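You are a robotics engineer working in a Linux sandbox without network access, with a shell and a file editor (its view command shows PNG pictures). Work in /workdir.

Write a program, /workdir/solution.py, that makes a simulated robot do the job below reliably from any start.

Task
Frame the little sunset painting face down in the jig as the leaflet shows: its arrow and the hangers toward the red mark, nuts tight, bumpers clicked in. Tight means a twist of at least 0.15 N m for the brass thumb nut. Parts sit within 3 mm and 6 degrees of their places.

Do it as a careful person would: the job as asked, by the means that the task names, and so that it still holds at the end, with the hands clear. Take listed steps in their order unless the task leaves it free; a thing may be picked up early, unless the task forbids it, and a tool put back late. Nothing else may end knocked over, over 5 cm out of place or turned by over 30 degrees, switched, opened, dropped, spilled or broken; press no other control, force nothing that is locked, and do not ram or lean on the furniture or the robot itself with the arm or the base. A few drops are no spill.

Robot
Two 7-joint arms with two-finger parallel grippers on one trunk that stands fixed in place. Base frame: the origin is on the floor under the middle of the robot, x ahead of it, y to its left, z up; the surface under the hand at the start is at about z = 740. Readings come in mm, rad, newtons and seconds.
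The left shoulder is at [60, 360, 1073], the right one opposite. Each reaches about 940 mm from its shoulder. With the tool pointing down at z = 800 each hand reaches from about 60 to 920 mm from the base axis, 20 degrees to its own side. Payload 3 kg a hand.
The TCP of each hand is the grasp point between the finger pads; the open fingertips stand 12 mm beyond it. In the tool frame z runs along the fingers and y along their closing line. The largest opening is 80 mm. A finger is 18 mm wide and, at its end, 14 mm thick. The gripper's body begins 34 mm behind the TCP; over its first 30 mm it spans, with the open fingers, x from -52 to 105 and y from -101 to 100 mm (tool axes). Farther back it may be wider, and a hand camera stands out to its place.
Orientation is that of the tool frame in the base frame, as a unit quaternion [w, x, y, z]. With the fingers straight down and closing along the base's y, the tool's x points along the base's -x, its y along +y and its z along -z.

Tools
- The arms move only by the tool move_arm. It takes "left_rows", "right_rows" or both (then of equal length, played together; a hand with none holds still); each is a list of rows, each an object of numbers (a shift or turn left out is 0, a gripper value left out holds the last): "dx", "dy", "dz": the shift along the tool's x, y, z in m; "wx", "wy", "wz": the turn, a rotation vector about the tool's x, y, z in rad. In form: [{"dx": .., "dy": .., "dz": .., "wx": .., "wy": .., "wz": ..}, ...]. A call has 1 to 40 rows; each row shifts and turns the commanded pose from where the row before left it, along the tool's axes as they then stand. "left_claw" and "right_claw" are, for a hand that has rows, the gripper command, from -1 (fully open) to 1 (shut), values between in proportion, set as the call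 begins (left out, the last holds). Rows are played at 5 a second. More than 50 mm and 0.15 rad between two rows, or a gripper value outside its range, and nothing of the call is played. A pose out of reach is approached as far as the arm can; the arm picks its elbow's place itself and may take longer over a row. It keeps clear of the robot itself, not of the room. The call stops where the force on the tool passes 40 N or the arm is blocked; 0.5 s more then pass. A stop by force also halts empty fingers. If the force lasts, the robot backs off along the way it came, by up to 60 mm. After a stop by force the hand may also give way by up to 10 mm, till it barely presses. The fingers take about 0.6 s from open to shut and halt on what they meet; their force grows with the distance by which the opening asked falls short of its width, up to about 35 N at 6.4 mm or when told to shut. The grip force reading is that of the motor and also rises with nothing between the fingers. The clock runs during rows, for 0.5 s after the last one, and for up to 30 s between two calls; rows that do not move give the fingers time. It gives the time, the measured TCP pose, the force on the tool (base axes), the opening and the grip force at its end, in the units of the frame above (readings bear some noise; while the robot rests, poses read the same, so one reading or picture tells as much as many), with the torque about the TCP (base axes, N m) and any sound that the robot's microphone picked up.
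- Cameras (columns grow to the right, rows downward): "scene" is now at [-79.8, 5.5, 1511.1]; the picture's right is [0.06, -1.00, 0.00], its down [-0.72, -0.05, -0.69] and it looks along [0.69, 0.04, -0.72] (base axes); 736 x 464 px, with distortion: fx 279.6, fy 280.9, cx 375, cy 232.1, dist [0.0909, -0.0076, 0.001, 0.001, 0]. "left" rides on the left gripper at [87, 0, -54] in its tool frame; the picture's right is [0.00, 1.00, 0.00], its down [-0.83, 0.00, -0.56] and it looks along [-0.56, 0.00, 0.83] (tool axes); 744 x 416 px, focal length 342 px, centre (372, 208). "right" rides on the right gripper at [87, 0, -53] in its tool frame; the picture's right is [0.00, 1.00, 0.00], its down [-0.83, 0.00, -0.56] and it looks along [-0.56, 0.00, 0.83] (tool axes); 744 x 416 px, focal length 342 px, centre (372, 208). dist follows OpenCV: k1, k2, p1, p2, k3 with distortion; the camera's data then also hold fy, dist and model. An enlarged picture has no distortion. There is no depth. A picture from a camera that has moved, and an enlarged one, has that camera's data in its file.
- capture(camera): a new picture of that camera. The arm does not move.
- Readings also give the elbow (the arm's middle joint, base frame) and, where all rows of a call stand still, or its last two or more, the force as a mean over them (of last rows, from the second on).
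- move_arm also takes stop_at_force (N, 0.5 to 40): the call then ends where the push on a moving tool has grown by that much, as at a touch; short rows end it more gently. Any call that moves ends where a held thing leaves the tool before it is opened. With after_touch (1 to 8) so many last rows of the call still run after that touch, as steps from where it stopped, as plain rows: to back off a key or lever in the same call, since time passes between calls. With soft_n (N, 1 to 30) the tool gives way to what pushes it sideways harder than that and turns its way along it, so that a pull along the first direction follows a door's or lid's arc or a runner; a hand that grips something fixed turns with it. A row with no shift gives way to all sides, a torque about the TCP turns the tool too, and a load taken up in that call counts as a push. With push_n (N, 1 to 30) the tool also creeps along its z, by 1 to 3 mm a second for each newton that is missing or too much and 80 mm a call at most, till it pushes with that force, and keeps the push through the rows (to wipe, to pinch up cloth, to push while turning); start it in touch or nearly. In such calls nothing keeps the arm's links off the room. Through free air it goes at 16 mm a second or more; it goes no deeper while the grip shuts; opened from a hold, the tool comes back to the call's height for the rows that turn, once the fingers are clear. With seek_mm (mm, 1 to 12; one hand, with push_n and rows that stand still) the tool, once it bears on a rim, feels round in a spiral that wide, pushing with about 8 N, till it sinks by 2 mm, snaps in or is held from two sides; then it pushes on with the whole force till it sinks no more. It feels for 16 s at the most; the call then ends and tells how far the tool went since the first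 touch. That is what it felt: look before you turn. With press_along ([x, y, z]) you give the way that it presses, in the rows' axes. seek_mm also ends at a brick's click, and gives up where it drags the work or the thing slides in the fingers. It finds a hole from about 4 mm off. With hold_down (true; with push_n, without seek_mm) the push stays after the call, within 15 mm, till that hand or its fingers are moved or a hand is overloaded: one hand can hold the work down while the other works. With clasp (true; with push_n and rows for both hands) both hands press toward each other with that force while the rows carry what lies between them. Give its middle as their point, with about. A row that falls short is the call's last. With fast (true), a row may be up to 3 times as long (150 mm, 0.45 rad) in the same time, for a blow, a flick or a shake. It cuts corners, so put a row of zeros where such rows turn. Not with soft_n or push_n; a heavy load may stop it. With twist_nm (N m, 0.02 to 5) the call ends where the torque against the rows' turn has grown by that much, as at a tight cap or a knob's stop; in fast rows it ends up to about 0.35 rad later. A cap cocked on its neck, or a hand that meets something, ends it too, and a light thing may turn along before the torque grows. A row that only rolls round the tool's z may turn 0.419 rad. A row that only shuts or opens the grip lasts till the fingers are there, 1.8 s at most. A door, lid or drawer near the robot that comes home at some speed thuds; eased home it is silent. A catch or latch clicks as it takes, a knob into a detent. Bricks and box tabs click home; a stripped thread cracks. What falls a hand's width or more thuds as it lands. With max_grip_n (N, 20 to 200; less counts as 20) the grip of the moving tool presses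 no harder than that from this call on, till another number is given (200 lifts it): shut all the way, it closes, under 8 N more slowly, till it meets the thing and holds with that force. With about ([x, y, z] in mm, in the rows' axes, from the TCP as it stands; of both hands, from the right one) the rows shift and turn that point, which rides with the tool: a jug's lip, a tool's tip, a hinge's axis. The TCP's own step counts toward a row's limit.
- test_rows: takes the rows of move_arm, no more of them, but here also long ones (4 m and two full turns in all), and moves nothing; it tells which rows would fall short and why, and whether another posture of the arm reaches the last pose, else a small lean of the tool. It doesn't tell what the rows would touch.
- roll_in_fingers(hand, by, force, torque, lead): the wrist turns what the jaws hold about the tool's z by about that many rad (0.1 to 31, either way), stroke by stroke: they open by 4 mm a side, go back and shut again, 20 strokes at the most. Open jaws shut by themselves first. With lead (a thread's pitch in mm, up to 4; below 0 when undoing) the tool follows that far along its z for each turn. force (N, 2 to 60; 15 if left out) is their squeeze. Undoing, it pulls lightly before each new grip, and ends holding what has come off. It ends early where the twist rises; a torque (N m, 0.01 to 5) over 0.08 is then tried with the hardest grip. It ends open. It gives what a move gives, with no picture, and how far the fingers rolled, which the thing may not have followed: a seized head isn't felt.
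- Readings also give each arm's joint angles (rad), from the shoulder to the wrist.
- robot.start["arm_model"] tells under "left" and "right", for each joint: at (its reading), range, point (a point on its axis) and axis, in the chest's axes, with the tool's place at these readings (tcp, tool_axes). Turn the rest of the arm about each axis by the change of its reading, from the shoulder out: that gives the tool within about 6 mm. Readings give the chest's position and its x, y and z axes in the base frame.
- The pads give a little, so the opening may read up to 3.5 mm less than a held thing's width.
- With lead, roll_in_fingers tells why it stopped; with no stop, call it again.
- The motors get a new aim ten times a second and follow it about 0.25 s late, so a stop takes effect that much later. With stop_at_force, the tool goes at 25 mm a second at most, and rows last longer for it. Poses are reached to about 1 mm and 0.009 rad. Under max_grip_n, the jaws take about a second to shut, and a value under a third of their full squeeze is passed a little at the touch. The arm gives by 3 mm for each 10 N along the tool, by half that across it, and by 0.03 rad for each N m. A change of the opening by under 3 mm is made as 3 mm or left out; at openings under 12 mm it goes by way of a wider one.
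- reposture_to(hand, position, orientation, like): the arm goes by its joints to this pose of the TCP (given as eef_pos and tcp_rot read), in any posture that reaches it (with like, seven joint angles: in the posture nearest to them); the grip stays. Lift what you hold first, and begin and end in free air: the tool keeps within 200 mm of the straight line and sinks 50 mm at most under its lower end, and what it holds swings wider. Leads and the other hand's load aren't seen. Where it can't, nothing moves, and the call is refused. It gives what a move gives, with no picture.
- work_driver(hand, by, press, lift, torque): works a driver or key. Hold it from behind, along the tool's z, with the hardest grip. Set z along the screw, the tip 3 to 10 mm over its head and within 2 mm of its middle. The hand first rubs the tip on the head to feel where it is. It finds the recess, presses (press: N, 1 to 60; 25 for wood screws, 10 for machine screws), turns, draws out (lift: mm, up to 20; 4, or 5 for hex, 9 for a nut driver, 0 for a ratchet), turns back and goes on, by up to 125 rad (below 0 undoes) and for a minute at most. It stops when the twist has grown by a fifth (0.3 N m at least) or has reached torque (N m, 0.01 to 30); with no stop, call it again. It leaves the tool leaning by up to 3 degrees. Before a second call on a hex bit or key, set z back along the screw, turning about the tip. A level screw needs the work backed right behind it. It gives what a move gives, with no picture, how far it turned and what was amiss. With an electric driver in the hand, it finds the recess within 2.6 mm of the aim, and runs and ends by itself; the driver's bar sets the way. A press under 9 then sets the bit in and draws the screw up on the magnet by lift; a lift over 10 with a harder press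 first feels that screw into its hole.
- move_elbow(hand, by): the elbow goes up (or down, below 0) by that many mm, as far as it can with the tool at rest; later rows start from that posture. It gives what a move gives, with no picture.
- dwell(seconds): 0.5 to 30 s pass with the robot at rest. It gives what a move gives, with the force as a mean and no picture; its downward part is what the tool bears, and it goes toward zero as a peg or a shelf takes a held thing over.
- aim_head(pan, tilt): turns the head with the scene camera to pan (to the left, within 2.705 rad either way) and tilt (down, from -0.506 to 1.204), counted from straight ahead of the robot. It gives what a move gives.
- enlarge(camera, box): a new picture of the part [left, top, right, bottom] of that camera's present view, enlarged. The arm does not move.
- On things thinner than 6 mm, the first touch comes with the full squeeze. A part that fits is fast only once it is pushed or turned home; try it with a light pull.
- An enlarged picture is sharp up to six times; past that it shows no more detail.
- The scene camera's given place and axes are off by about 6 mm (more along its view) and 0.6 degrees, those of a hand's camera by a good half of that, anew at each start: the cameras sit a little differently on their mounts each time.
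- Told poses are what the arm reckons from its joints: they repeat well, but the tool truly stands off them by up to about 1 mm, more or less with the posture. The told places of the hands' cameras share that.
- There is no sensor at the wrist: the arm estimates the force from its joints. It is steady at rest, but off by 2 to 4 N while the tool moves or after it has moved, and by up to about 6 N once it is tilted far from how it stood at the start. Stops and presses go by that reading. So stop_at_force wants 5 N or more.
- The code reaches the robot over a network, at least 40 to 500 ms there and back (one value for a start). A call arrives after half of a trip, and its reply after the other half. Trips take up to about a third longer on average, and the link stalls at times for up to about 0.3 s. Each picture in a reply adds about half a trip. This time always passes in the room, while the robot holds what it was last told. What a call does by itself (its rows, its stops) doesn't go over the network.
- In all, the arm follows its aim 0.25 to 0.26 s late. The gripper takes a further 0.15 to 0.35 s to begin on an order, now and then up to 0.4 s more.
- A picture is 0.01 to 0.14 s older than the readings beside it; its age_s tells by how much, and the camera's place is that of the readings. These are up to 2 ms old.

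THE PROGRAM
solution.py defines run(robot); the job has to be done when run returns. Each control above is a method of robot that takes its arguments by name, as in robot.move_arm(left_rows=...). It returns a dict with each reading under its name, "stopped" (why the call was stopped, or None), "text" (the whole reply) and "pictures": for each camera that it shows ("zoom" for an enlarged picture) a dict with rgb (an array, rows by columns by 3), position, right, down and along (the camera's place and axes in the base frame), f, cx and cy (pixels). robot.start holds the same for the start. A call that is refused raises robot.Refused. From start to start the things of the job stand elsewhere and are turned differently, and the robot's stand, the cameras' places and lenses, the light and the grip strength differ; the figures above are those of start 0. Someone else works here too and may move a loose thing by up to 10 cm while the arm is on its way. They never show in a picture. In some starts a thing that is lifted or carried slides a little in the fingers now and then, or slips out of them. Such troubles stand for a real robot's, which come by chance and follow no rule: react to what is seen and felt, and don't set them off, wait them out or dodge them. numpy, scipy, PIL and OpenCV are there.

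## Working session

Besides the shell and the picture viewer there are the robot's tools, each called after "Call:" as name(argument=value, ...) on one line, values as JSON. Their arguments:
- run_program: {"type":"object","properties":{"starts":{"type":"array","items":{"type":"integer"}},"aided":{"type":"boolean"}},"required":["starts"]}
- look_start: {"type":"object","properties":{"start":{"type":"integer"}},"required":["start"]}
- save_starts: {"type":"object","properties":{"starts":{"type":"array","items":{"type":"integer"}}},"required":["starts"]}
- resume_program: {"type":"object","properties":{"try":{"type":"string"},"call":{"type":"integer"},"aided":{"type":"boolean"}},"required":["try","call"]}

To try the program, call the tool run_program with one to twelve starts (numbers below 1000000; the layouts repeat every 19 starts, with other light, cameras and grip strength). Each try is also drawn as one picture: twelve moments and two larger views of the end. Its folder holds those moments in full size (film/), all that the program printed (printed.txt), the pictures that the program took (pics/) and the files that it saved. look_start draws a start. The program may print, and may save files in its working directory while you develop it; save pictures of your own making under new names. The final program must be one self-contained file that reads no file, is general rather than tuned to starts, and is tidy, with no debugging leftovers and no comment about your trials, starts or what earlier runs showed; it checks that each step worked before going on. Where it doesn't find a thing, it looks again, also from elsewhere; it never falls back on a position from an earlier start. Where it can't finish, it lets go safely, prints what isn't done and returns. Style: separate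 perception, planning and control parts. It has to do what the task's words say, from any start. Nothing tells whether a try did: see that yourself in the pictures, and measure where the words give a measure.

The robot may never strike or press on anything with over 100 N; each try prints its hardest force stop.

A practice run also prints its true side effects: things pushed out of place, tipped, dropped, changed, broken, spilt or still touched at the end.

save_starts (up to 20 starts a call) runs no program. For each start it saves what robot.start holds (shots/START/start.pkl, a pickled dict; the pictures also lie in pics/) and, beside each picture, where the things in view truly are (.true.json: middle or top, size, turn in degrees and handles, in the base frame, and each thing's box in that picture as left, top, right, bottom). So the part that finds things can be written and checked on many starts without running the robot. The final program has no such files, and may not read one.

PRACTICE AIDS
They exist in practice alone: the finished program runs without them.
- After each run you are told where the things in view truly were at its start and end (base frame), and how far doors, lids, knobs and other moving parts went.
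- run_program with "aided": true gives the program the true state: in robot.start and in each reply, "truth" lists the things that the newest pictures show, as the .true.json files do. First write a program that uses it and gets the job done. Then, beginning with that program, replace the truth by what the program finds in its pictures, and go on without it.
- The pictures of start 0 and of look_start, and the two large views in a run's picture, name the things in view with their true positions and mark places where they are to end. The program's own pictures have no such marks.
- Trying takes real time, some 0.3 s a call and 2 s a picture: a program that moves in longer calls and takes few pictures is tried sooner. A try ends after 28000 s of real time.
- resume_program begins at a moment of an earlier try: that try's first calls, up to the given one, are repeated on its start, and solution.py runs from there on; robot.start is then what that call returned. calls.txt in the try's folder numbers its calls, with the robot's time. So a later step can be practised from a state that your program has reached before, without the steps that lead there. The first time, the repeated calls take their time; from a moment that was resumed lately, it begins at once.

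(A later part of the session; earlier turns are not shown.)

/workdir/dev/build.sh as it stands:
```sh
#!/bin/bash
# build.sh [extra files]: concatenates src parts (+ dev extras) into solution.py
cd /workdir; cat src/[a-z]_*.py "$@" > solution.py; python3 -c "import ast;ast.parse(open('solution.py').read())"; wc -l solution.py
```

```bash
cd /workdir && cat src/k_look.py src/c_parts.py
```

```text
# =============================================================================
# Control: looking about.
# =============================================================================

def spot_jig(crew):
    """Looks for the jig from one place after another. Returns the view that shows it."""
    height = 750.0
    for arm, x, y, span, yaw in ((crew.left, 600, 100, 470, 0), (crew.right, 550, -100, 470, 0),
                                 (crew.left, 650, 250, 420, 180), (crew.right, 650, -250, 420, 180),
                                 (crew.left, 500, 400, 420, 0), (crew.right, 500, -400, 420, 0)):
        if crew.view_of([arm], (x, y, height), span, [(yaw, lean, abs(lean - 15) / 10) for lean in range(-25, 36, 10)]):
            view = arm.look()
            jig = find_jig(view, height)
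            if jig:
                crew.world = World(jig)
                return view
    raise Setback("the jig is nowhere to be seen")


def spot_leaflet(crew):
    """Looks for the leaflet from one place after another. Returns it, or None."""
    jig = crew.world.jig
    for arm, aside, span, yaw in ((crew.left, 0, 420, 0), (crew.right, -60, 460, 20), (crew.left, 80, 460, -10)):
        if crew.view_of([arm], carry(jig.pose, (310, aside, 50)), span, slanting(yaw, 45)):
            leaflet = find_leaflet(arm.look(), jig)
            if leaflet:
                return leaflet
    return None


def survey(crew):
    """Finds the jig, calibrates both cameras on it, and finds the other things."""
    tops, slants, fingers = [], [spot_jig(crew)], []
    world, jig = crew.world, crew.world.jig
    for arm, rows, sides in ((crew.left, (60, 400), ((-90, 35), (-25, 45))),
                             (crew.right, (-180, -420), ((90, 40), (25, 45)))):
        for x, y, yaw in ((-80, rows[0], 0), (-80, rows[1], 0), (100, rows[1], 180), (100, rows[0], 180)):
            if crew.view_of([arm], carry(jig.pose, (x, y, -7)), 330, from_above(yaw)):
                tops.append(arm.look())
        fingers.append(arm.look(carry(arm.pose, box_corners((-9, 9), (-56, 56), (-8, 11)))))
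        for yaw, lean in sides:
            if crew.view_of([arm], jig.pose[:3, 3], 290, slanting(yaw, lean)):
                slants.append(arm.look())
    jig.pose = calibrate(jig, tops + slants).body.pose
    for view in fingers:
        calibrate_fingers(view)
    world.fixtures += filter(None, [spot_leaflet(crew), find_easel_kit(tops, jig)])
    take_stock(world, tops + slants, world.about_jig)
    world.span_table()
    for shape in (PAINTING, BOARD):
        if world.missing(shape):
            search(crew, shape)
    settle_doubts(crew, LIES)


def take_stock(world, views, wanted):
    """Brings what is known of the loose things up to date at the places that are wanted."""
    for body in [body for body in world.fixtures if body.shape in (BOARD, RACK) and views]:
        body.pose = followed(body, views, world.screens(body))
    for part in [part for part in world.loose if wanted(part.middle)]:
        screens = world.screens(part)
        showing = views_of(part.middle + 0.3 * Z * np.ptp(part.corners[:, 2]), views, screens)
        prior = Prior(part.pose, (2, 2, 1), (2, 2, 4))
        if not part.certain or showing and fit(part, showing, (2, 1.5, 1), prior, screens).credit < 0.45:
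            world.loose.remove(part)
    if world.missing(PAINTING):
        painting = find_painting(views, world.table) or find_painting_back(views, world.bodies(), world.table)
        world.loose += [Part(PAINTING, painting.pose)] if painting else []
        if painting and world.missing(RACK):
            spot = (*painting.middle[:2], world.table)
            world.fixtures.append(set_down(RACK, turn(Z, heading(painting.pose[:3, 0])), spot))
    if world.missing(BOARD):
        world.fixtures += filter(None, [find_board(views, world.table, [world.jig, *world.screens()])])
    if any(world.missing(shape) for shape in BARS):
        for match in find_bars(views, world.bodies(), world.table, wanted):
            if world.missing(match.body.shape) > 0:
                world.loose.append(Part(match.body.shape, match.body.pose, max(match.support, 0.6)))
    if any(world.missing(shape) > 0 for shape in LIES):
        matches = find_small(views, world.bodies(), world.table, wanted)
        for match in matches:
            match.support -= world.suspicion(match.body)
        for match in sorted(matches, key=lambda match: -match.merit):
            support = match.support if world.missing(match.body.shape) > 0 else min(match.support, 0.5)
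            world.loose.append(Part(match.body.shape, match.body.pose, support,
                                    views_of(match.body.middle - 6 * Z, views, world.screens(), 3)))


def rescan(crew, point, radius=165.0, yaws=(0, 180)):
    """Looks over the surroundings of a point again, from two sides."""
    world, views = crew.world, []
    point = np.r_[point[:2], ground_under(point, world.bodies(), world.table)]
    for yaw in yaws:
        arm = crew.view_of(crew.arms, point, 140 + 1.15 * radius, from_above(yaw))
        if arm:
            arm.move(rest=1, opening=80)
            views.append(arm.look(point[None], radius + 20))
    take_stock(world, views, lambda spot: math.dist(spot[:2], point[:2]) < radius and world.top.gap(spot[None])[0] < 30)
    adopt(world, views)


def settle_doubts(crew, shapes):
    """Looks closely at what might be missing parts of these kinds."""
    world = crew.world
    while True:
        doubts = [part for part in world.loose
                  if not part.certain and part.shape in shapes and world.missing(part.shape) > 0]
        if not doubts:
            return
        point = max(doubts, key=lambda part: part.support).middle
        rescan(crew, point, 30.0)
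        world.loose = [part for part in world.loose if part.certain or np.linalg.norm((part.middle - point)[:2]) > 30]


def search(crew, shape):
    """Looks for a missing part over the whole work place, and again from other sides. Returns whether one turned up."""
    world, missing = crew.world, crew.world.missing(shape)
    settle_doubts(crew, [shape])
    points = [carry(world.jig.pose, (x, y, 0)) for y in (-200, 0, -400, 200, 420) for x in (-90, 110)]
    for yaws, point in itertools.product(((40, 220), (-70, 110)), points):
        if world.missing(shape) < missing:
            break
        rescan(crew, point, 160.0, yaws)
        settle_doubts(crew, [shape])
    return world.missing(shape) < missing


def examine(world, arm, part, thorough=False):
    """Looks closely at a loose part and brings its pose up to date."""
    view = arm.look(part.corners, 20 if thorough else 14)
    earlier = part.views if stance(part)[2] > 3 else []
    match = refit([view, *earlier], part, world.bodies(part), world.table, thorough)
    if match.credit < 0.5:
        world.refute(part)
        raise Setback(f"the {NAMES[part.shape]} is not where it was", part.middle)
    part.pose, part.support, part.views = match.body.pose, max(match.support, 0.6), [view, *earlier[:2]]


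def check_load(arm, view):
    """Finds how the held part truly sits in the fingers."""
    guess = Body(arm.load.shape, view.tool @ arm.load.pose)
    match = held(view, guess)
    if match.credit < 0.45 or match.body.pose[2, 2] > 0 and wrong_way_up(match.body, view):
        raise Setback(f"the {NAMES[guess.shape]} sits askew in the fingers", guess.middle)
    arm.load = Body(guess.shape, inverse(view.tool) @ alike(match.body, guess.pose))


def sight_hosts(world, view, place, screens):
    """Brings the bars round a place up to date, as they show from this posture of the arm."""
    for host in world.hosts(place):
        match = sighted(view, host, [*screens, *world.screens(host)])
        host.pose = match.body.pose


def but_bars(screens):
    """The screens that can hide a place, which lies in or on the bars."""
    return [body for body in screens if body.shape not in BARS]


def found_in(world, views, place, body, height=0.0):
    """The body as it shows in a place, about so high over it, or None if it is not there."""
    goal = alike(Body(body.shape, world.goal(place)), body.pose)
    screens = world.screens(body)
    if body.shape in LIES and not coloured_top(Body(body.shape, goal), views, but_bars(screens)):
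        return None
    if body.shape is PEG:
        return Body(PEG, goal)
    play, about = (0.3, (0.5, 0.5, 2)) if body.shape in PROUD else (1.0, (1, 1, 4))
    matches = [sighted(views[0], Body(body.shape, raised(goal, height + more)), screens, (play, play, 3), about)
               for more in ((0, 3, 6) if body.shape in PROUD else (0,))]
    match = max(matches, key=lambda match: match.merit)
    return match.body if match.support > 0.45 and world.sits(match.body, place) else None


def adopt(world, views):
    """Counts the parts that are due, and show in their places, as built in. Bars are laid anew instead."""
    shape, places = world.step() or (None, ())
    for place in places if shape not in BARS else ():
        body = Body(shape, world.goal(place))
        showing = views_of(body.middle, views, but_bars(world.screens()))
        there = [part for part in world.loose if part.overlaps(body) or body.overlaps(part)]
        if shape in LIES:
            wrong = [part for part in there if part.certain and not world.sits(part, place)]
            body = showing and not wrong and found_in(world, showing, place, body)
        else:
            right = [part for part in there if part.shape is shape and world.sits(part, place)]
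            body = right and Body(shape, right[0].pose)
        if body:
            world.loose = [part for part in world.loose if part not in there]
            world.built[place] = body


def sight_skew(world, arm, side):
    """Looks how far the clip under a nut is turned from square to its bar, in degrees counter-clockwise."""
    nut, goal = world.built["nut", side], world.goal(("clip", side))
    view = arm.look(nut.corners, 30)
    square = placed(goal, (*nut.pose[:2, 3], goal[2, 3]))
    matches = [sighted(view, Body(CLIP, square @ turn(Z, yaw)), [nut], (1, 1, 0.02), (0.02, 0.02, 5))
               for yaw in range(-15, 16, 5)]
    return heading((inverse(goal) @ max(matches, key=lambda match: match.support).body.pose)[:3, 0])


def sight_part(world, arm, place, height=0.0):
    """Looks at the part in a place, which should stand about so high over it. Returns how high it does."""
    body = world.built.pop(place)
    world.fast.discard(place)
    view = arm.look(body.corners, 22)
    sight_hosts(world, view, place, [body])
    found = found_in(world, [view], place, body, height)
    if found is None:
        raise Setback(f"the {NAMES[body.shape]} is not in its place", body.middle)
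    world.built[place] = found
    return found.pose[2, 3] - world.goal(place)[2, 3]


# =============================================================================
# The kit and the hand. A part's z points up once it is built in.
# =============================================================================

SIDEWAYS = from_axes(X, Z, -Y)  # lays an outline drawn in x and z out along y
JIG_THICKNESS = 12.0
FRAME_HALF = np.array([90.0, 115.5])
BAR_WIDTH, BAR_HEIGHT, LIP_WIDTH, LIP_HEIGHT = 26.0, 21.0, 6.0, 4.6
STUD_INSET, STUD_TOP, STUD_WIDTH, THREAD_PITCH = 12.9, 41.0, 5.0, 0.8
POCKET_INSET = 21.5  # from the frame's corner along the mitre
HOLE_OFFSET, HOLE_DEPTH = 62.0, 8.0
HANGERS = [(x, STUD_INSET, BAR_HEIGHT + 2) for x in (-HOLE_OFFSET, HOLE_OFFSET)]
PAINTING_HALF, PAINTING_THICKNESS, CROSSBAR = np.array([63.5, 89.0]), 16.0, 20.0
FINGER_TIP = 12.0


def jig_shape():
    """Origin in the middle of the felt, x toward the red mark."""
    shape = Shape(4)
    shape.prism(rectangle((-120.2, 120.2), (-145.3, 145.3)), (-JIG_THICKNESS, 0), rounding=1, rims=(0.1, 1))
    shape.mark(rectangle((-90.6, 90.6), (-116.2, 116.2)), 0)
    shape.mark([(100, -14.2), (117.2, 0), (100, 14.2)], 0, weight=3)
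    for sx, sy in itertools.product((-1, 1), repeat=2):
        for inner, sign, span, pose in ((91.0, sx, (-sy * 71.2, -sy * 133.9), SIDEWAYS),
                                        (116.55, sy, (sx * 50.6, sx * 91), from_axes(Y, Z, X))):
            profile = np.array([(0, 0), (17.5, 0), (17.5, 12.8), (3, 12.8), (0, 8)]) + (inner, 0)
            shape.prism(profile * (sign, 1), sorted(span), pose=pose)
        shape.mark(circle(3.8, sx * 100.5, sy * 126.1, 16), 13.3)
    return shape.finish()


def bar_shape(half, holes=False, hangers=False):
    """Origin in the middle of the outer lower edge, y toward the inside of the frame."""
    shape = Shape(2.5)
    corner, along, into = np.array([half, 0]), unit([-1, 1]), unit([-1, -1])
    pocket = corner + along * POCKET_INSET
    end = np.array([corner, pocket - 3.86 * along, pocket - 6.56 * along + 11.15 * into,
                    pocket + 6.56 * along + 11.15 * into, pocket + 3.86 * along, corner + (-BAR_WIDTH, BAR_WIDTH)])
    shape.prism(np.vstack([end, end[::-1] * (-1, 1)]), (LIP_HEIGHT, BAR_HEIGHT), rims=(0.3, 1))
    face, radius = BAR_WIDTH + LIP_WIDTH, STUD_WIDTH / 2
    shape.prism([(half, 0), (half - face, face), (face - half, face), (-half, 0)], (0, LIP_HEIGHT),
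                rounding=1, rims=(1, 0.3))
    shape.lathe([(radius, BAR_HEIGHT), (radius, STUD_TOP - 2), (1.2, STUD_TOP)], 0, STUD_INSET, 12, rims=(1, 0, 0.5))
    for side in (-1, 1):
        if holes:
            shape.mark(circle(7.27, side * HOLE_OFFSET, STUD_INSET), BAR_HEIGHT)
        if hangers:
            loop = circle(1) * (7.1, 10.5) + (side * HOLE_OFFSET, 11.05)
            shape.solid(np.vstack([ring(loop[::4], BAR_HEIGHT), ring(loop[::4], BAR_HEIGHT + 3.7)]))
            shape.mark(loop, BAR_HEIGHT + 3.7)
    return shape.finish()


def peg_shape():
    shape = Shape(1)
    shape.prism([(0, -3.15), (10.9, -6), (10.9, 6), (0, 3.15), (-10.9, 6), (-10.9, -6)], (-6.5, 6.5),
                rounding=0.6, pieces=((0, 1, 2, 3), (3, 4, 5, 0)))
    return shape.finish()


def clip_shape():
    """Origin under the hole, x toward the long end."""
    shape = Shape(1)
    shape.prism(rectangle((-16.7, 25.3), (-7, 7)), (0, 5.7), rounding=0.4)
    shape.prism([(-16.7, 0), (-16.7, -5.3), (-14.9, -5.3), (-13.6, -2), (-13.6, 0)], (-7, 7),
                pose=SIDEWAYS, rounding=0.3)
    shape.mark(circle(3, sides=16), 5.7, weight=2)
    shape.mark(circle(3, sides=16), 0, -Z, weight=2)
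    return shape.finish()


def nut_shape():
    """Origin under the boss."""
    shape = Shape(1)
    shape.lathe([(9.55, 3.2), (10.9, 4), (10.9, 9.4), (9.75, 11)], rims=(1, 0.3, 0.3, 1))
    shape.lathe([(4.75, 0), (5.35, 0.6), (5.35, 3.2)], sides=24, rims=(1, 0.3, 0.5))
    shape.mark(circle(2.86, sides=16), 11, weight=2)
    shape.mark(circle(3.46, sides=16), 0, -Z, weight=2)
    return shape.finish()


def bumper_shape():
    shape = Shape(1)
    shape.lathe([(6, -8.5), (7, -7.5), (7, 7.5), (6, 8.5)], sides=24, rims=(1, 0.3, 0.3, 1))
    return shape.finish()


def painting_shape():
    """Origin in the middle of the painted face, z toward its back, x along the arrow."""
    shape = Shape(4)
    (x, y), back, canvas = PAINTING_HALF, PAINTING_THICKNESS, 4.0
    shape.prism(rectangle((-x, x), (-y, y)), (0, back), rounding=0.8, rims=(1, 0.3))
    shape.solids.clear()
    shape.solid(box_corners((-x, x), (-y, y), (0, canvas)))
    shape.solid(box_corners((-44.5, 44.5), (-CROSSBAR / 2, CROSSBAR / 2), (0, back)))
    shape.mark(rectangle((1 - x, x - 1), (1 - y, y - 1)), back)
    shape.mark([(29.5, 0), (8, 7.2), (8, 2), (-28.5, 2), (-28.5, -2), (8, -2), (8, -7.2)], back, weight=2)
    for side in (-1, 1):
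        shape.solid(box_corners((side * 44.5, side * x), (-y, y), (0, back)))
        shape.solid(box_corners((-x, x), (side * 70, side * y), (0, back)))
        shape.mark(rectangle((-44.5, 44.5), (side * CROSSBAR / 2, side * 70)), back)
    return shape.finish()


def rack_shape():
    shape = Shape(3)
    shape.prism(rectangle((-65, 65), (-50, 50)), (0, 8), rounding=0.5)
    for side in (-1, 1):
        shape.prism(rectangle((-65, 65), (side * 35.3, side * 45.5)), (8, 32), rounding=0.5, rims=(0.5, 1))
    return shape.finish()


def board_shape():
    shape = Shape(4)
    shape.prism(rectangle((-75, 75), (-125, 125)), (0, 8), rounding=1, rims=(0.3, 1))
    shape.prism(rectangle((38, 60), (-70, 115)), (8, 16), rounding=0.5, rims=(0.5, 1))
    return shape.finish()


def easel_kit_shape():
    """The kit of the next work place: a tray of parts, and a canvas that stands behind it."""
    shape = Shape(4)
    shape.prism(rectangle((-100, 100), (-95, 95)), (0, 8), rounding=0.5, rims=(0.3, 1))
    shape.prism(rectangle((146, 205), (-66, 54)), (0, 8), rounding=0.5, rims=(0.3, 1))
    shape.prism(rectangle((167.5, 183.5), (-97, 81)), (10, 137), rounding=0.8)
    shape.solid(box_corners((-95, 78), (-84, 95), (0, 36)))
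    shape.solid(box_corners((0, 80), (0, 80), (0, 80)))
    return shape.finish()


def leaflet_shape():
    """Origin in the middle of the foot, x up the sheet."""
    shape = Shape(6)
    shape.prism(rectangle((0, 306), (-214.5, 214.5)), (-8, 0), rims=(0, 1))
    for x in (7.5, 96.5, 185, 274):
        shape.edge((x, -205, 0), (x, 205, 0), Z, Z)
    for x, y in ((7.5, -205), (96.5, -102.5), (7.5, 0), (96.5, 102.5), (7.5, 205)):
        shape.edge((x, y, 0), (274, y, 0), Z, Z)
    shape.mark(rectangle((11, 80.5), (-144.5, -60.5)), 0, weight=3)
    return shape.finish()


@functools.lru_cache(maxsize=None)
def finger_shape(opening, margin=0.0):
    """Both fingers in the tool's frame, grown by a margin."""
    shape = Shape(1.5)
    half, tip = 8.4 + margin, 10.5 + margin
    corner = [(half - 2.6 + 2.6 * math.cos(a), tip - 2.6 + 2.6 * math.sin(a)) for a in np.radians([0, 30, 60, 90])]
    pad = [(half, -6.5), *corner, *[(-x, z) for x, z in corner[::-1]], (-half, -6.5)]
    for side in (-1, 1):
        def span(inner, outer):
            return side * (opening / 2 + np.array([inner - margin, outer + margin]))
        shape.loft([ring(pad, y) for y in sorted(-span(-0.2, 14.5))], pose=SIDEWAYS, smooth=True)
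        shape.solid(box_corners((-half + 3, half - 3), span(0, 14), (tip - 1, FINGER_TIP + margin)))
        shape.loft([ring(rectangle((-half - 3.1, half + 3.1), span(22.3, 30.2)), -33),
                    ring(rectangle((-half - 0.35, half + 0.35), span(7.85, 15.5)), -6.5)], rims=(0, 1))
    return shape.finish()


def palm_shape():
    """The gripper's body with camera and wrist, in the tool's frame."""
    shape = Shape(4)
    shape.loft([ring(rectangle((-27, 27), (-101, 101)), -98), ring(rectangle((-22, 22), (-101, 101)), -46),
                ring(rectangle((-15, 15), (-98, 98)), -33)])
    shape.prism(rectangle((-53, -20), (-22, 22)), (-82, -45))
    shape.prism([(20, -82), (85, -82), (105, -67), (85, -45), (67, -58), (20, -70)], (-19, 19), pose=SIDEWAYS)
    shape.prism(circle(50, sides=8), (-240, -98))
    return shape.finish()


JIG, RACK, BOARD, LEAFLET, PALM = jig_shape(), rack_shape(), board_shape(), leaflet_shape(), palm_shape()
EASEL_KIT = easel_kit_shape()
HANGER_BAR = bar_shape(FRAME_HALF[1], hangers=True)
DRILLED_BAR = bar_shape(FRAME_HALF[1], holes=True)
PLAIN_BAR = bar_shape(FRAME_HALF[1])  # a long bar that is not yet told from the other
SHORT_BAR = bar_shape(FRAME_HALF[0])
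PEG, CLIP, NUT, BUMPER, PAINTING = peg_shape(), clip_shape(), nut_shape(), bumper_shape(), painting_shape()
BARS = (HANGER_BAR, DRILLED_BAR, SHORT_BAR)
NAMES = {HANGER_BAR: "hanger bar", DRILLED_BAR: "drilled bar", SHORT_BAR: "short bar", PEG: "peg", CLIP: "clip",
         NUT: "nut", BUMPER: "bumper", PAINTING: "painting", RACK: "rack", BOARD: "board", JIG: "jig",
         LEAFLET: "leaflet", EASEL_KIT: "easel kit"}
KIT = {HANGER_BAR: 1, DRILLED_BAR: 1, SHORT_BAR: 2, PEG: 4, PAINTING: 1, CLIP: 4, NUT: 4, BUMPER: 2}
CAMERA = from_axes(Y, unit([-0.8267, 0, -0.5627]), unit([-0.5627, 0, 0.8267]), (86.6, 0, -54))  # in the tool's frame

# The ways in which a small part can lie: how it is tipped, and the headings that tell it apart.
LIES = {
    PEG: [(tip, range(0, 180, 12)) for tip in (np.eye(4), turn(X, 90), turn(Y, 90))],
    CLIP: [(tip, range(0, 360, 8)) for tip in (turn(Y, 7), turn(X, 180), turn(X, 90), turn(X, -90))],
    NUT: [(np.eye(4), [0]), (turn(X, 180), [0])] + [(turn(Y, a), range(0, 360, 30)) for a in (30, 55, 90)],
    BUMPER: [(np.eye(4), [0]), (turn(Y, 90), range(0, 180, 15))],
}
ROUND = (NUT, BUMPER)


def stances(shape, side):
    """The directions in a part's frame that point up when it rests on level ground, each with the
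    quarter turns that it then lacks to stand upright. Round parts may lie with a given side up."""
    if shape is PEG:
        return [(sign * axis, lack) for sign in (1, -1) for axis, lack in ((Z, 0), (Y, 1), (X, 1))]
    if shape is CLIP:
        return [(turn(Y, 7)[2, :3], 0), (Y, 1), (-Y, 1), (-Z, 2)]
    if shape in ROUND:
        side = unit(side * (1, 1, 0) + (1e-9, 0, 0))
        return [(Z, 0), (side, 1), (-side, 1), (-Z, 2 if shape is NUT else 0)]
    if shape is PAINTING:
        return [(Z, 0), (-Z, 2)]
    return [(Z, 0), (Y, 1), (-unit([0, BAR_HEIGHT - LIP_HEIGHT, LIP_WIDTH]), 1)]


def stance(body):
    """The nearest stance of a body, the quarter turns that it lacks, and the angle to it."""
    up = body.pose[2, :3]
    nearest, lack = max(stances(body.shape, up), key=lambda pair: pair[0] @ up)
    return nearest, lack, angle_between(nearest, up)


def alike(body, pose):
    """Of the poses in which a body looks the same, the one nearest to a given pose."""
    if body.shape in ROUND:
        axis = body.pose[:3, 2] * (-1 if body.shape is BUMPER and body.pose[:3, 2] @ pose[:3, 2] < 0 else 1)
        return placed(swing(pose[:3, 2], axis) @ pose, body.pose[:3, 3])
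    twins = [np.eye(4)] + [turn(axis, 180) for axis in (X, Y, Z) if body.shape is PEG]
    return min((body.pose @ twin for twin in twins), key=lambda twin: angle_apart(twin, pose))


def set_down(shape, attitude, spot):
    """The body in an attitude with its middle over a spot and its lowest point on it."""
    corners = carry(placed(attitude, (0, 0, 0)), shape.corners)
    middle = attitude[:3, :3] @ shape.middle
    return Body(shape, placed(attitude, np.asarray(spot) - (middle[0], middle[1], corners[:, 2].min())))


def laid_flat(body, ground):
    """The body in its nearest stance on the ground."""
    return set_down(body.shape, body.pose @ swing(stance(body)[0], body.pose[2, :3]), (*body.middle[:2], ground))
```

```bash
cd /workdir && cat src/h_plan.py
```

```text
# =============================================================================
# Planning: how to take hold of a part, and where to put it down.
# =============================================================================

@dataclass(eq=False)
class Grip:
    """The tool's pose in a part's frame, and the width of the part between the pads."""
    tool: np.ndarray
    width: float
    cost: float = 0.0


@dataclass(eq=False)
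class Plan:
    """Which arm takes a part and how, and where it goes. Without a place, it is only put down elsewhere."""
    part: Part
    arm: object
    grip: Grip
    opening: float
    place: tuple = None
    goal: np.ndarray = None


@dataclass(eq=False)
class Drag:
    """Which arm draws a part along the ground, from which pose of the tool, and which way. With no opening
    the shut fingertips rest on the part. Otherwise they come down beside it, and pinch it as it lies."""
    part: Part
    arm: object
    tool: np.ndarray
    opening: float
    way: np.ndarray


def leaning(yaw, lean):
    """The tool pointing down, but leaning so that its camera rises."""
    return turn(Z, yaw) @ turn(Y, lean) @ DOWN


def grips_from_above(tip, yaws, width, cost=0.0):
    """Grips with the middle of the fingertips at a point of the part."""
    return [Grip(shift(*tip) @ shift(z=6 * abs(math.sin(math.radians(lean)))) @ leaning(yaw, lean)
                 @ shift(z=-FINGER_TIP), width, cost + abs(lean) / 15)
            for yaw in yaws for lean in (0, -12, 12, -24, 24)]


# The grips with which a part can be built in.
GRIPS = {
    **{bar: [grip for x in (0, -30, 30, -55, 55) if abs(x) < bar.high[0] - 55
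             for grip in grips_from_above((x, BAR_WIDTH / 2, 7), (0, 180), BAR_WIDTH, abs(x) / 20)] for bar in BARS},
    PEG: grips_from_above((0, 0, -0.5), (0, 180), 10.5) + grips_from_above((0, 0, -0.5), (90, 270), 22, 3),
    CLIP: grips_from_above((2, 0, 0), (0, 180), 14) + grips_from_above((2, 0, 1), (0, 180), 14, 2),
    NUT: grips_from_above((0, 0, 3), range(0, 360, 30), 21.8),
    PAINTING: grips_from_above((0, 0, 6.5), (0, 180), CROSSBAR),
    BUMPER: grips_from_above((0, 0, 1), range(0, 360, 30), 14),
}
# The lines along which the fingers can close on a part: a point, the direction, the width and a cost.
HANDLES = {
    **{bar: [((x, BAR_WIDTH / 2, 13), Y, BAR_WIDTH, abs(x) / 20) for x in (0, -30, 30, -50, 50)] for bar in BARS},
    PEG: [((0, 0, 0), X, 22, 0), ((0, 0, 0), Y, 10.5, 0.5), ((0, 0, 0), Z, 13, 0)],
    CLIP: [((x, 0, 2.85), Y, 14, abs(x - 2) / 15) for x in (2, 17, -9)]
          + [((4.3, 0, 2.85), X, 42, 0.5), ((6, 0, 2.85), Z, 5.7, 1)],
    NUT: [((0, 0, 5.5), Z, 11, 2)],
    BUMPER: [((0, 0, 0), Z, 17, 1)],
}
LEANS = (0, -7, 7, -14, 14, -24, 24, 36, 46)
LEAN_LIMITS = (-32, 46)  # beyond these the camera or the hand's body meets the table


def handles(part):
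    found = list(HANDLES.get(part.shape, ()))
    if part.shape in BARS and not upright(part):
        found += [((0, STUD_INSET, STUD_TOP - back), X, STUD_WIDTH, 2 - back / 4) for back in (8, 5, 3, 1)]
    if part.shape in ROUND:
        up = part.pose[2, :3]
        yaws = range(0, 180, 30) if abs(up[2]) > 0.97 else [heading(up) + 90]
        middle = (0, 0, 7.1 if part.shape is NUT else 0)
        found += [(middle, turn(Z, yaw)[:3, 0], 2 * part.shape.high[0], 0) for yaw in yaws]
    return found


def lowest(shape, pose):
    return carry(pose, shape.corners)[:, 2].min()


def loose_grips(part):
    """The grips with which a part can be lifted as it lies."""
    grips = []
    for point, axis, width, cost in handles(part):
        point, line = carry(part.pose, point), part.pose[:3, :3] @ axis
        highest = point[2] + (1.5 if part.shape is PEG else -1)
        if abs(line[2]) < 0.2:
            highest, line = highest - abs(line[2]) * width / 2, unit(line * (1, 1, 0))
        for y, lean in itertools.product((line, -line) if abs(line[2]) < 0.35 else (), LEANS):
            z = unit(y * y[2] - Z)
            tool = from_axes(np.cross(y, z), y, z, point) @ turn(Y, lean) @ shift(z=-3)
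            tips = lowest(finger_shape(round(width + 7)), tool)
            least = max(0.0, lowest(part.shape, part.pose) + 1.3 + abs(lean) / 30 - tips)
            grips += [Grip(inverse(part.pose) @ raised(tool, least + more), width, cost + abs(lean) / 25 + more / 3)
                      for more in np.arange(0, 8, 1.5) if tips + least + more < highest + 1.5 * (more == 0)]
    return grips


def opening_for(world, part, grip):
    """How far the fingers can be open on their way down to a grip, or None if they cannot get there."""
    but = [] if grip.width == STUD_WIDTH else [part]
    for spare in (12, 7):
        if world.admits(part.pose @ grip.tool, grip.width + spare, *but):
            return grip.width + spare
    return None


def habit(arm, tools):
    """A cost that keeps a new plan near the one that an arm is following, and off those that went wrong."""
    return np.array([0.3 * min(1.0, angle_apart(tool, arm.pose) / 20) + 0.3 * arm.parked
                     + sum(distance(tool, bad) < 12 and angle_apart(tool, bad) < 18 for bad in arm.mishaps)
                     for tool in tools])


def upright(part):
    """Whether a part stands as it is built in, but for its heading."""
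    _, lack, angle = stance(part)
    return lack == 0 and angle < 15


def plan_direct(world, arms, part, places):
    """A grip with which one arm can both take a part and build it in at one of the places."""
    if not upright(part):
        return None
    if part.pose[2, 2] < 0:
        part.pose = part.pose @ turn(X, 180)
    spins = range(0, 360, 30) if part.shape in ROUND else (0, 180) if part.shape is PEG else (0,)
    ends = [(place, world.goal(place) @ turn(Z, spin)) for place in places for spin in spins]
    grips = GRIPS[part.shape]
    picks = np.array([part.pose @ grip.tool for grip in grips])
    costs = []
    for arm in arms:
        pick = arm.chain.solve(picks)[1] + [grip.cost for grip in grips] + habit(arm, picks)
        seat = arm.chain.solve([goal @ grip.tool for grip in grips for _, goal in ends])[1]
        costs.append(pick[:, None] + 2 * seat.reshape(len(grips), -1))
    costs, openings = np.array(costs), {}
    for a, g, e in zip(*np.unravel_index(np.argsort(costs, axis=None), costs.shape)):
        if costs[a, g, e] > 12:
            break
        if g not in openings:
            openings[g] = opening_for(world, part, grips[g])
        if openings[g] and world.admits(raised(ends[e][1] @ grips[g].tool, 8), grips[g].width + 8, part):
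            return Plan(part, arms[a], grips[g], openings[g], *ends[e])
    return None


def rests(shape, grip):
    """The ways to put down a part in a grip: the quarter turns that it then lacks,
    the tool's lean, and the angle by which the part has to settle by itself."""
    for up, lack in stances(shape, np.cross(grip.tool[:3, 1], Z)):
        x, y, z = up @ grip.tool[:3, :3]
        needed = math.degrees(math.atan2(x, -z))
        lean = float(np.clip(needed, *LEAN_LIMITS))
        if abs(y) < 0.25 and abs(needed - lean) < (40 if shape in BARS else 15):
            yield lack, lean, abs(needed - lean)


def pick_options(world, arms, part):
    """The ways to lift a part and put it down again, the best first: the quarter turns
    that it then lacks, a plan without a goal, and the tool's lean at the end."""
    grips, options, openings = loose_grips(part), [], {}
    picks = [part.pose @ grip.tool for grip in grips]
    for arm in arms if grips else ():
        for grip, strain in zip(grips, arm.chain.solve(picks)[1] + habit(arm, picks)):
            options += [(20 * lack + settling / 4 + abs(lean) / 40 + grip.cost + strain, lack, arm, grip, lean)
                        for lack, lean, settling in rests(part.shape, grip) if strain < 9]
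    for _, lack, arm, grip, lean in sorted(options, key=lambda option: option[0]):
        if grip not in openings:
            openings[grip] = opening_for(world, part, grip)
        if openings[grip]:
            yield lack, Plan(part, arm, grip, openings[grip]), lean


def landings(world, plan, lean, spots):
    """The poses in which a plan's arm can let its part go at the spots, the best first.
    spots are pairs of a point and a cost."""
    part, grip = plan.part, plan.grip
    goal = set_down(part.shape, leaning(0, lean) @ inverse(grip.tool), (0, 0, 0.3)).pose
    goal = raised(goal, max(0.0, 1.3 - lowest(finger_shape(round(grip.width)), goal @ grip.tool)))
    goals = [shift(*point) @ turn(Z, yaw) @ goal for point, _ in spots for yaw in range(0, 360, 30)]
    if goals:
        costs = plan.arm.chain.solve(np.array(goals) @ grip.tool)[1] + np.repeat([cost for _, cost in spots], 12)
        for k in np.argsort(costs):
            if (costs[k] < 14 and world.admits(goals[k] @ grip.tool, grip.width + 14, part)
                    and world.clearance(Body(part.shape, raised(goals[k], 8)), part) > 6):
                yield goals[k], spots[k // 12][0]


def rated_spots(world, part, takers):
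    """The free spots, each with a cost that is low if it is roomy, near and easy for one of the takers,
    and for a part that can roll, well away from the table's edge."""
    spots = world.free_spots(part, hook_room(world))
    if not spots:
        return []
    points, rooms = map(np.array, zip(*spots))
    tools = [shift(*point + 15 * Z) @ leaning(yaw, 0) for point in points for yaw in (-60, 0, 60)]
    strains = np.min([arm.chain.solve(tools)[1].reshape(-1, 3).min(1) for arm in takers], axis=0)
    costs = np.minimum(strains, 6) + np.maximum(0, 55 - rooms) / 12 + np.linalg.norm(points - part.middle, axis=1) / 400
    if part.shape in ROUND:
        costs += np.maximum(0, 180 + world.top.gap(points)) / 60
    return list(zip(points, costs))


@contextlib.contextmanager
def supposing(part, pose):
    """Lets the planning try out a part at another pose."""
    before, part.pose = part.pose, pose
    try:
        yield
    finally:
        part.pose = before


def plan_shift(world, arms, part, places=None):
    """A way to put a part down at a free spot, as nearly upright as can be. If it is
    due at one of the places, it has to be a step nearer to that from there."""
    def leads_on(goal, ground, lack):
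        with supposing(part, laid_flat(Body(part.shape, goal), ground).pose):
            if lack:
                return next(pick_options(world, arms, part), (lack,))[0] < lack
            return plan_direct(world, arms, part, places) is not None

    seats = [world.goal(place) @ shift(z=15) @ leaning(yaw, 0) for place in places or () for yaw in range(0, 360, 90)]
    takers = [arm for arm in arms if seats and arm.chain.solve(seats)[1].min() < 4] or arms
    spots, tried = rated_spots(world, part, takers), collections.Counter()
    for lack, plan, lean in pick_options(world, arms, part):
        tried[plan.arm, lack] += 1
        if tried[plan.arm, lack] <= 2:
            for goal, point in itertools.islice(landings(world, plan, lean, spots), 12):
                if not places or leads_on(goal, point[2], lack):
                    plan.goal = goal
                    return plan
    return None


def plan_room(world, arms, part):
    """A move that takes away a neighbour that keeps the fingers from a part."""
    gaps = {other: part.clearance(other, 60) for other in world.loose
            if other is not part and other.certain and other.shape in HANDLES}
    for other in sorted((other for other in gaps if gaps[other] < 60), key=gaps.get):
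        with supposing(other, raised(other.pose, -200)):
            helps = any(pick_options(world, arms, part))
        plan = helps and plan_shift(world, arms, other)
        if plan:
            return plan
    return None


def tips_at(point, attitude):
    """The tool's pose with the lowest edges of the fingertips at a point."""
    corners = carry(attitude, finger_shape(0).corners)
    return shift(*point - corners[corners[:, 2] < corners[:, 2].min() + 0.01].mean(0)) @ attitude


def touches(world, arms, part):
    """The arms, poses and openings with which the fingertips can rest on a part or straddle it, the best first."""
    options = []
    spots = [part.middle] + [carry(part.pose, (x, 0, 2.85)) for x in (-8, 16) if part.shape is CLIP]
    for yaw, lean, aside, spot in itertools.product(range(0, 360, 30), (0, -7, 7, -14, 14, -24, 24), (0, -9, 9), spots):
        top = np.r_[spot[:2], ground_under(spot + 30 * Z, [part], world.table)]
        cost = 2 * (part.shape in ROUND) + abs(lean) / 15 + abs(aside) / 6 + np.linalg.norm(spot - part.middle) / 10
        options.append((cost, tips_at(top, leaning(yaw, lean)) @ shift(y=aside), 0))
    foot = np.r_[part.middle[:2], ground_under(part.middle, world.bodies(part), world.table)]
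    for yaw, lean in itertools.product(range(0, 360, 10), LEANS):
        tool = tips_at(foot + 1.8 * Z, leaning(yaw, lean))
        width = 2 * np.abs(carry(inverse(tool), part.corners)[:, 1]).max()
        options.append((1 + abs(lean) / 40 + width / 25, tool, width + 10))
    tools = [tool for _, tool, _ in options]
    strains = {arm: arm.chain.solve(tools)[1] + habit(arm, tools) for arm in arms}
    rated = [(cost + strain, arm, tool, opening) for arm in arms
             for (cost, tool, opening), strain in zip(options, strains[arm]) if strain < 9]
    for _, arm, tool, opening in sorted(rated, key=lambda option: option[0]):
        fingers = Body(finger_shape(round(opening)), tool)
        if fingers.clearance(part) > -2 and world.admits(raised(tool, -1), opening, part):
            yield arm, tool, opening


def drag_ways(world, arms, part, pinched):
    """The ways along which a part can slide into the open: first those that end where it can be gripped."""
    others = [body for body in world.bodies(part) if body.clearance(part, 140) < 140]
    ground = ground_under(part.middle, others, world.table)
    walls = [Solid(np.vstack([corners, corners - 100 * Z])) for body in others for solid in body.shape.solids
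             for corners in [carry(body.pose, solid.corners)] if corners[:, 2].max() > ground + 2]
    feelers, turns, options = carry(part.pose, part.shape.feelers), range(0, 360, 15), []
    if part.shape in ROUND and stance(part)[1] == 1 and not pinched:
        turns = heading(part.pose[:3, 2]) + np.array([-15, 0, 15, 165, 180, 195])
    for degrees, length in itertools.product(turns, (20, 35, 55, 80, 110)):
        way = length * turn(Z, degrees)[:3, 0]
        end = part.middle + way
        gaps = [min([24] + [wall.gap(feelers + k * way).min() for wall in walls])
                for k in np.linspace(0, 1, length // 5)]
        level = np.ptp([ground, *ground_under(end + ring(circle(part.shape.radius), 0), others, world.table)]) < 2
        if min(gaps) >= min(gaps[0], 2) - 0.5 and level and world.top.gap(end[None])[0] < 0:
            stretch = min(np.linalg.norm((end - arm.chain.points[0])[:2]) for arm in arms)
            options.append((length / 8 - gaps[-1] + max(0, stretch - 740), way))
    ways = [way for _, way in sorted(options, key=lambda option: option[0])[:20]]
    for way in ways:
        with supposing(part, laid_flat(Body(part.shape, shift(*way) @ part.pose), ground).pose):
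            good = any(pick_options(world, arms, part))
        if good:
            yield way
    yield from ways


def plan_drag(world, arms, part):
    """A way to draw a small part into the open."""
    holds = collections.defaultdict(list)
    for arm, tool, opening in itertools.islice(touches(world, arms, part), 30) if part.shape in LIES else ():
        holds[opening > 0].append((arm, tool, opening))
    for pinched in holds:
        for way in drag_ways(world, arms, part, pinched):
            for arm, tool, opening in holds[pinched]:
                path = [shift(*way * k - Z) @ tool for k in (0.25, 0.5, 0.75, 1)]
                if (all(world.admits(pose, opening, part, heights=(0, 25)) for pose in path)
                        and arm.chain.solve(path)[1].max() < 9):
                    return Drag(part, arm, tool, opening, way)
    return None


def plan_for(world, arms, parts, places=None):
    """The next move that brings one of the parts to one of the places, or nearer to it.
    Without places, the move that gets it out of the way."""
    parts = sorted(parts, key=lambda part: (part.failures, part.middle[1]))
    plans = itertools.chain((plan_direct(world, arms, part, places) for part in parts if places),
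                            (plan_shift(world, arms, part, places) for part in parts),
                            (plan_room(world, arms, part) for part in parts),
                            (plan_drag(world, arms, part) for part in parts))
    plan = next(filter(None, plans), None)
    if plan is None:
        parts[0].failures += 1
        raise Setback(f"neither hand gets at the {NAMES[parts[0].shape]}", parts[0].middle)
    return plan


def plan_upright(world, arms, point, opening, *but):
    """The arm and the pose with which the tool stands upright at a point most easily."""
    tools = [shift(*point) @ leaning(yaw, 0) for yaw in range(0, 360, 30)]
    options = [(cost, arm, tool) for arm in arms
               for cost, tool in zip(arm.chain.solve(tools)[1] + habit(arm, tools), tools) if np.isfinite(cost)]
    for _, arm, tool in sorted(options, key=lambda option: option[0]):
        if world.admits(raised(tool, 3), opening, *but):
            return arm, tool
    raise Setback("neither hand gets at the frame", point)


def sight(target, span, yaw, lean):
    """The tool's pose from which its camera looks at a target, leaning from the vertical."""
    camera = leaning(yaw, angle_between(CAMERA[:3, 2], Z) - lean) @ CAMERA
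    return placed(camera, target) @ shift(z=-span) @ inverse(CAMERA)


def plan_sight(world, arms, target, span, ways):
    """The arm and pose that look at a target most easily. ways are triples of yaw, lean and cost."""
    tools = [sight(target, span, yaw, lean) for yaw, lean, _ in ways]
    options = []
    for arm in arms:
        joints, strain = arm.chain.solve(tools)
        costs = strain + [cost for *_, cost in ways] + 0.1 * np.abs(joints - arm.joints).max(1)
        options += [(cost, arm, tool) for cost, tool in zip(costs, tools) if np.isfinite(cost)]
    for _, arm, tool in sorted(options, key=lambda option: option[0]):
        if world is None or world.clearance(Body(PALM, tool), beyond=30) >= 30:
            return arm, tool
    return None, None


def from_above(yaw):
    return [(yaw, lean, (lean / 15) ** 2) for lean in range(-30, 31, 10)]


def slanting(yaw, lean):
    return [(yaw + turned, lean + more, abs(turned) / 20 + more / 10)
            for turned in (-20, 0, 20) for more in (0, 10, 20)]


# The painting lies face up on its rack. One hand hooks a finger under its end, tips it up,
# grips it and holds it out. The other takes it by the crossbar on its back.

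def pitched(pitch):
    """The tool pointing along x and pitched down, with one finger above the other."""
    along, _, up = turn(Y, pitch)[:3, :3].T
    return from_axes(np.cross(up, along), up, along)


def hook_path(painting, aside):
    """The tool's poses that put the lower finger under the painting's right end, and tip it up."""
    inward = painting.pose[:3, 1] * np.sign(painting.pose[1, 1])
    edge = (shift(*painting.pose[:3, 3] - PAINTING_THICKNESS * Z) @ turn(Z, heading(inward))
            @ shift(-PAINTING_HALF[1], aside))
    pivot, depth, steep, flat = PAINTING_HALF[1] + 46.7, 10.0, 48.0, 26.0

    def tool(tilt, pitch, below=0.0, back=0.0):
        prop = carry(shift(pivot) @ turn(Y, tilt), (depth - back - pivot, 0, -below))
        return edge @ shift(*prop) @ pitched(pitch) @ shift(0, 40, 6.5)

    return ([tool(0, steep, -22, 50), tool(0, steep, 3, depth + 4), tool(0, steep, 3)]
            + [tool(11 * k, steep + (flat - steep) * k) for k in np.linspace(0, 1, 5)])


def hook_bodies(painting, aside):
    return [Body(shape, tool) for tool in hook_path(painting, aside) for shape in (finger_shape(80), PALM)]


def hook_room(world):
    """The space that is to be kept free for taking the painting off its rack."""
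    return [body for part in world.loose if part.shape is PAINTING and not upright(part)
            for body in hook_bodies(part, 0)]


def plan_hook(world, arms, painting):
    """The arm that hooks the painting, how far aside from the middle of its end, and the parts in the way."""
    options = []
    for arm, aside in itertools.product(arms, (0, -15, 15, -30, 30)):
        strain = arm.chain.solve(hook_path(painting, aside))[1].max()
        touched = [other for other in world.bodies(painting) if np.isfinite(strain)
                   and min(body.clearance(other, 5) for body in hook_bodies(painting, aside)) < 3]
        if np.isfinite(strain) and all(other in world.loose for other in touched):
            options.append((strain + abs(aside) / 15 + 4 * len(touched), arm, aside, touched))
    return min(options, key=lambda option: option[0])[1:] if options else None


def plan_handover(world, giver, taker):
    """Where one arm holds the painting out, and the grip with which the other takes it."""
    tools = np.array([shift(x, 0, world.table + 280) @ turn(Z, yaw) @ pitched(pitch) @ turn(Z, 180)
                      for x in (500, 600, 700) for yaw in (-30, 0, 30, 45, 60) for pitch in (30, 45)])
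    joints, strain = giver.chain.solve(tools)
    strain = strain + 0.5 * np.abs(joints - giver.joints).max(1)
    options = []
    for grip in GRIPS[PAINTING]:
        seat = taker.chain.solve([world.goal(("painting", 0)) @ grip.tool])[1][0]
        costs = strain + grip.cost + 2 * seat + np.maximum(
            *(taker.chain.solve(tools @ giver.load.pose @ grip.tool @ shift(z=-back))[1] for back in (0, 100)))
        options.append((costs.min(), tools[costs.argmin()], grip))
    return min(options, key=lambda option: option[0])[1:]
```

```bash
cd /workdir && cp -r src old/src_060 && dev/build.sh && python3 dev/lint.py; grep -n "open(\|pickle\|DBG\|truth\|imwrite\|import os" solution.py | head; grep -n "print(" solution.py; md5sum solution.py; df -h /workdir | tail -1
```

```text
3068 solution.py
undefined []
unused member Arm ROW_MM
unused global run
long fit 35
lines 3069 over120 []
3 blanks []
883:def footprint(view, pixels, height):
896:            pose, sides = footprint(view, pixels, height)
955:            pose, sides = footprint(view, pixels, height)
3033:            print(f"Setback: {setback}.")
3064:        print(f"Stopped: {reason}.")
3068:    print("Not done: " + ", ".join(lacks) + "." if lacks else "The painting is framed.")
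cde9f6d7039f73cd9b1aeab687aaa128  solution.py
/dev/vda        252G   18G   64G  22% /
```

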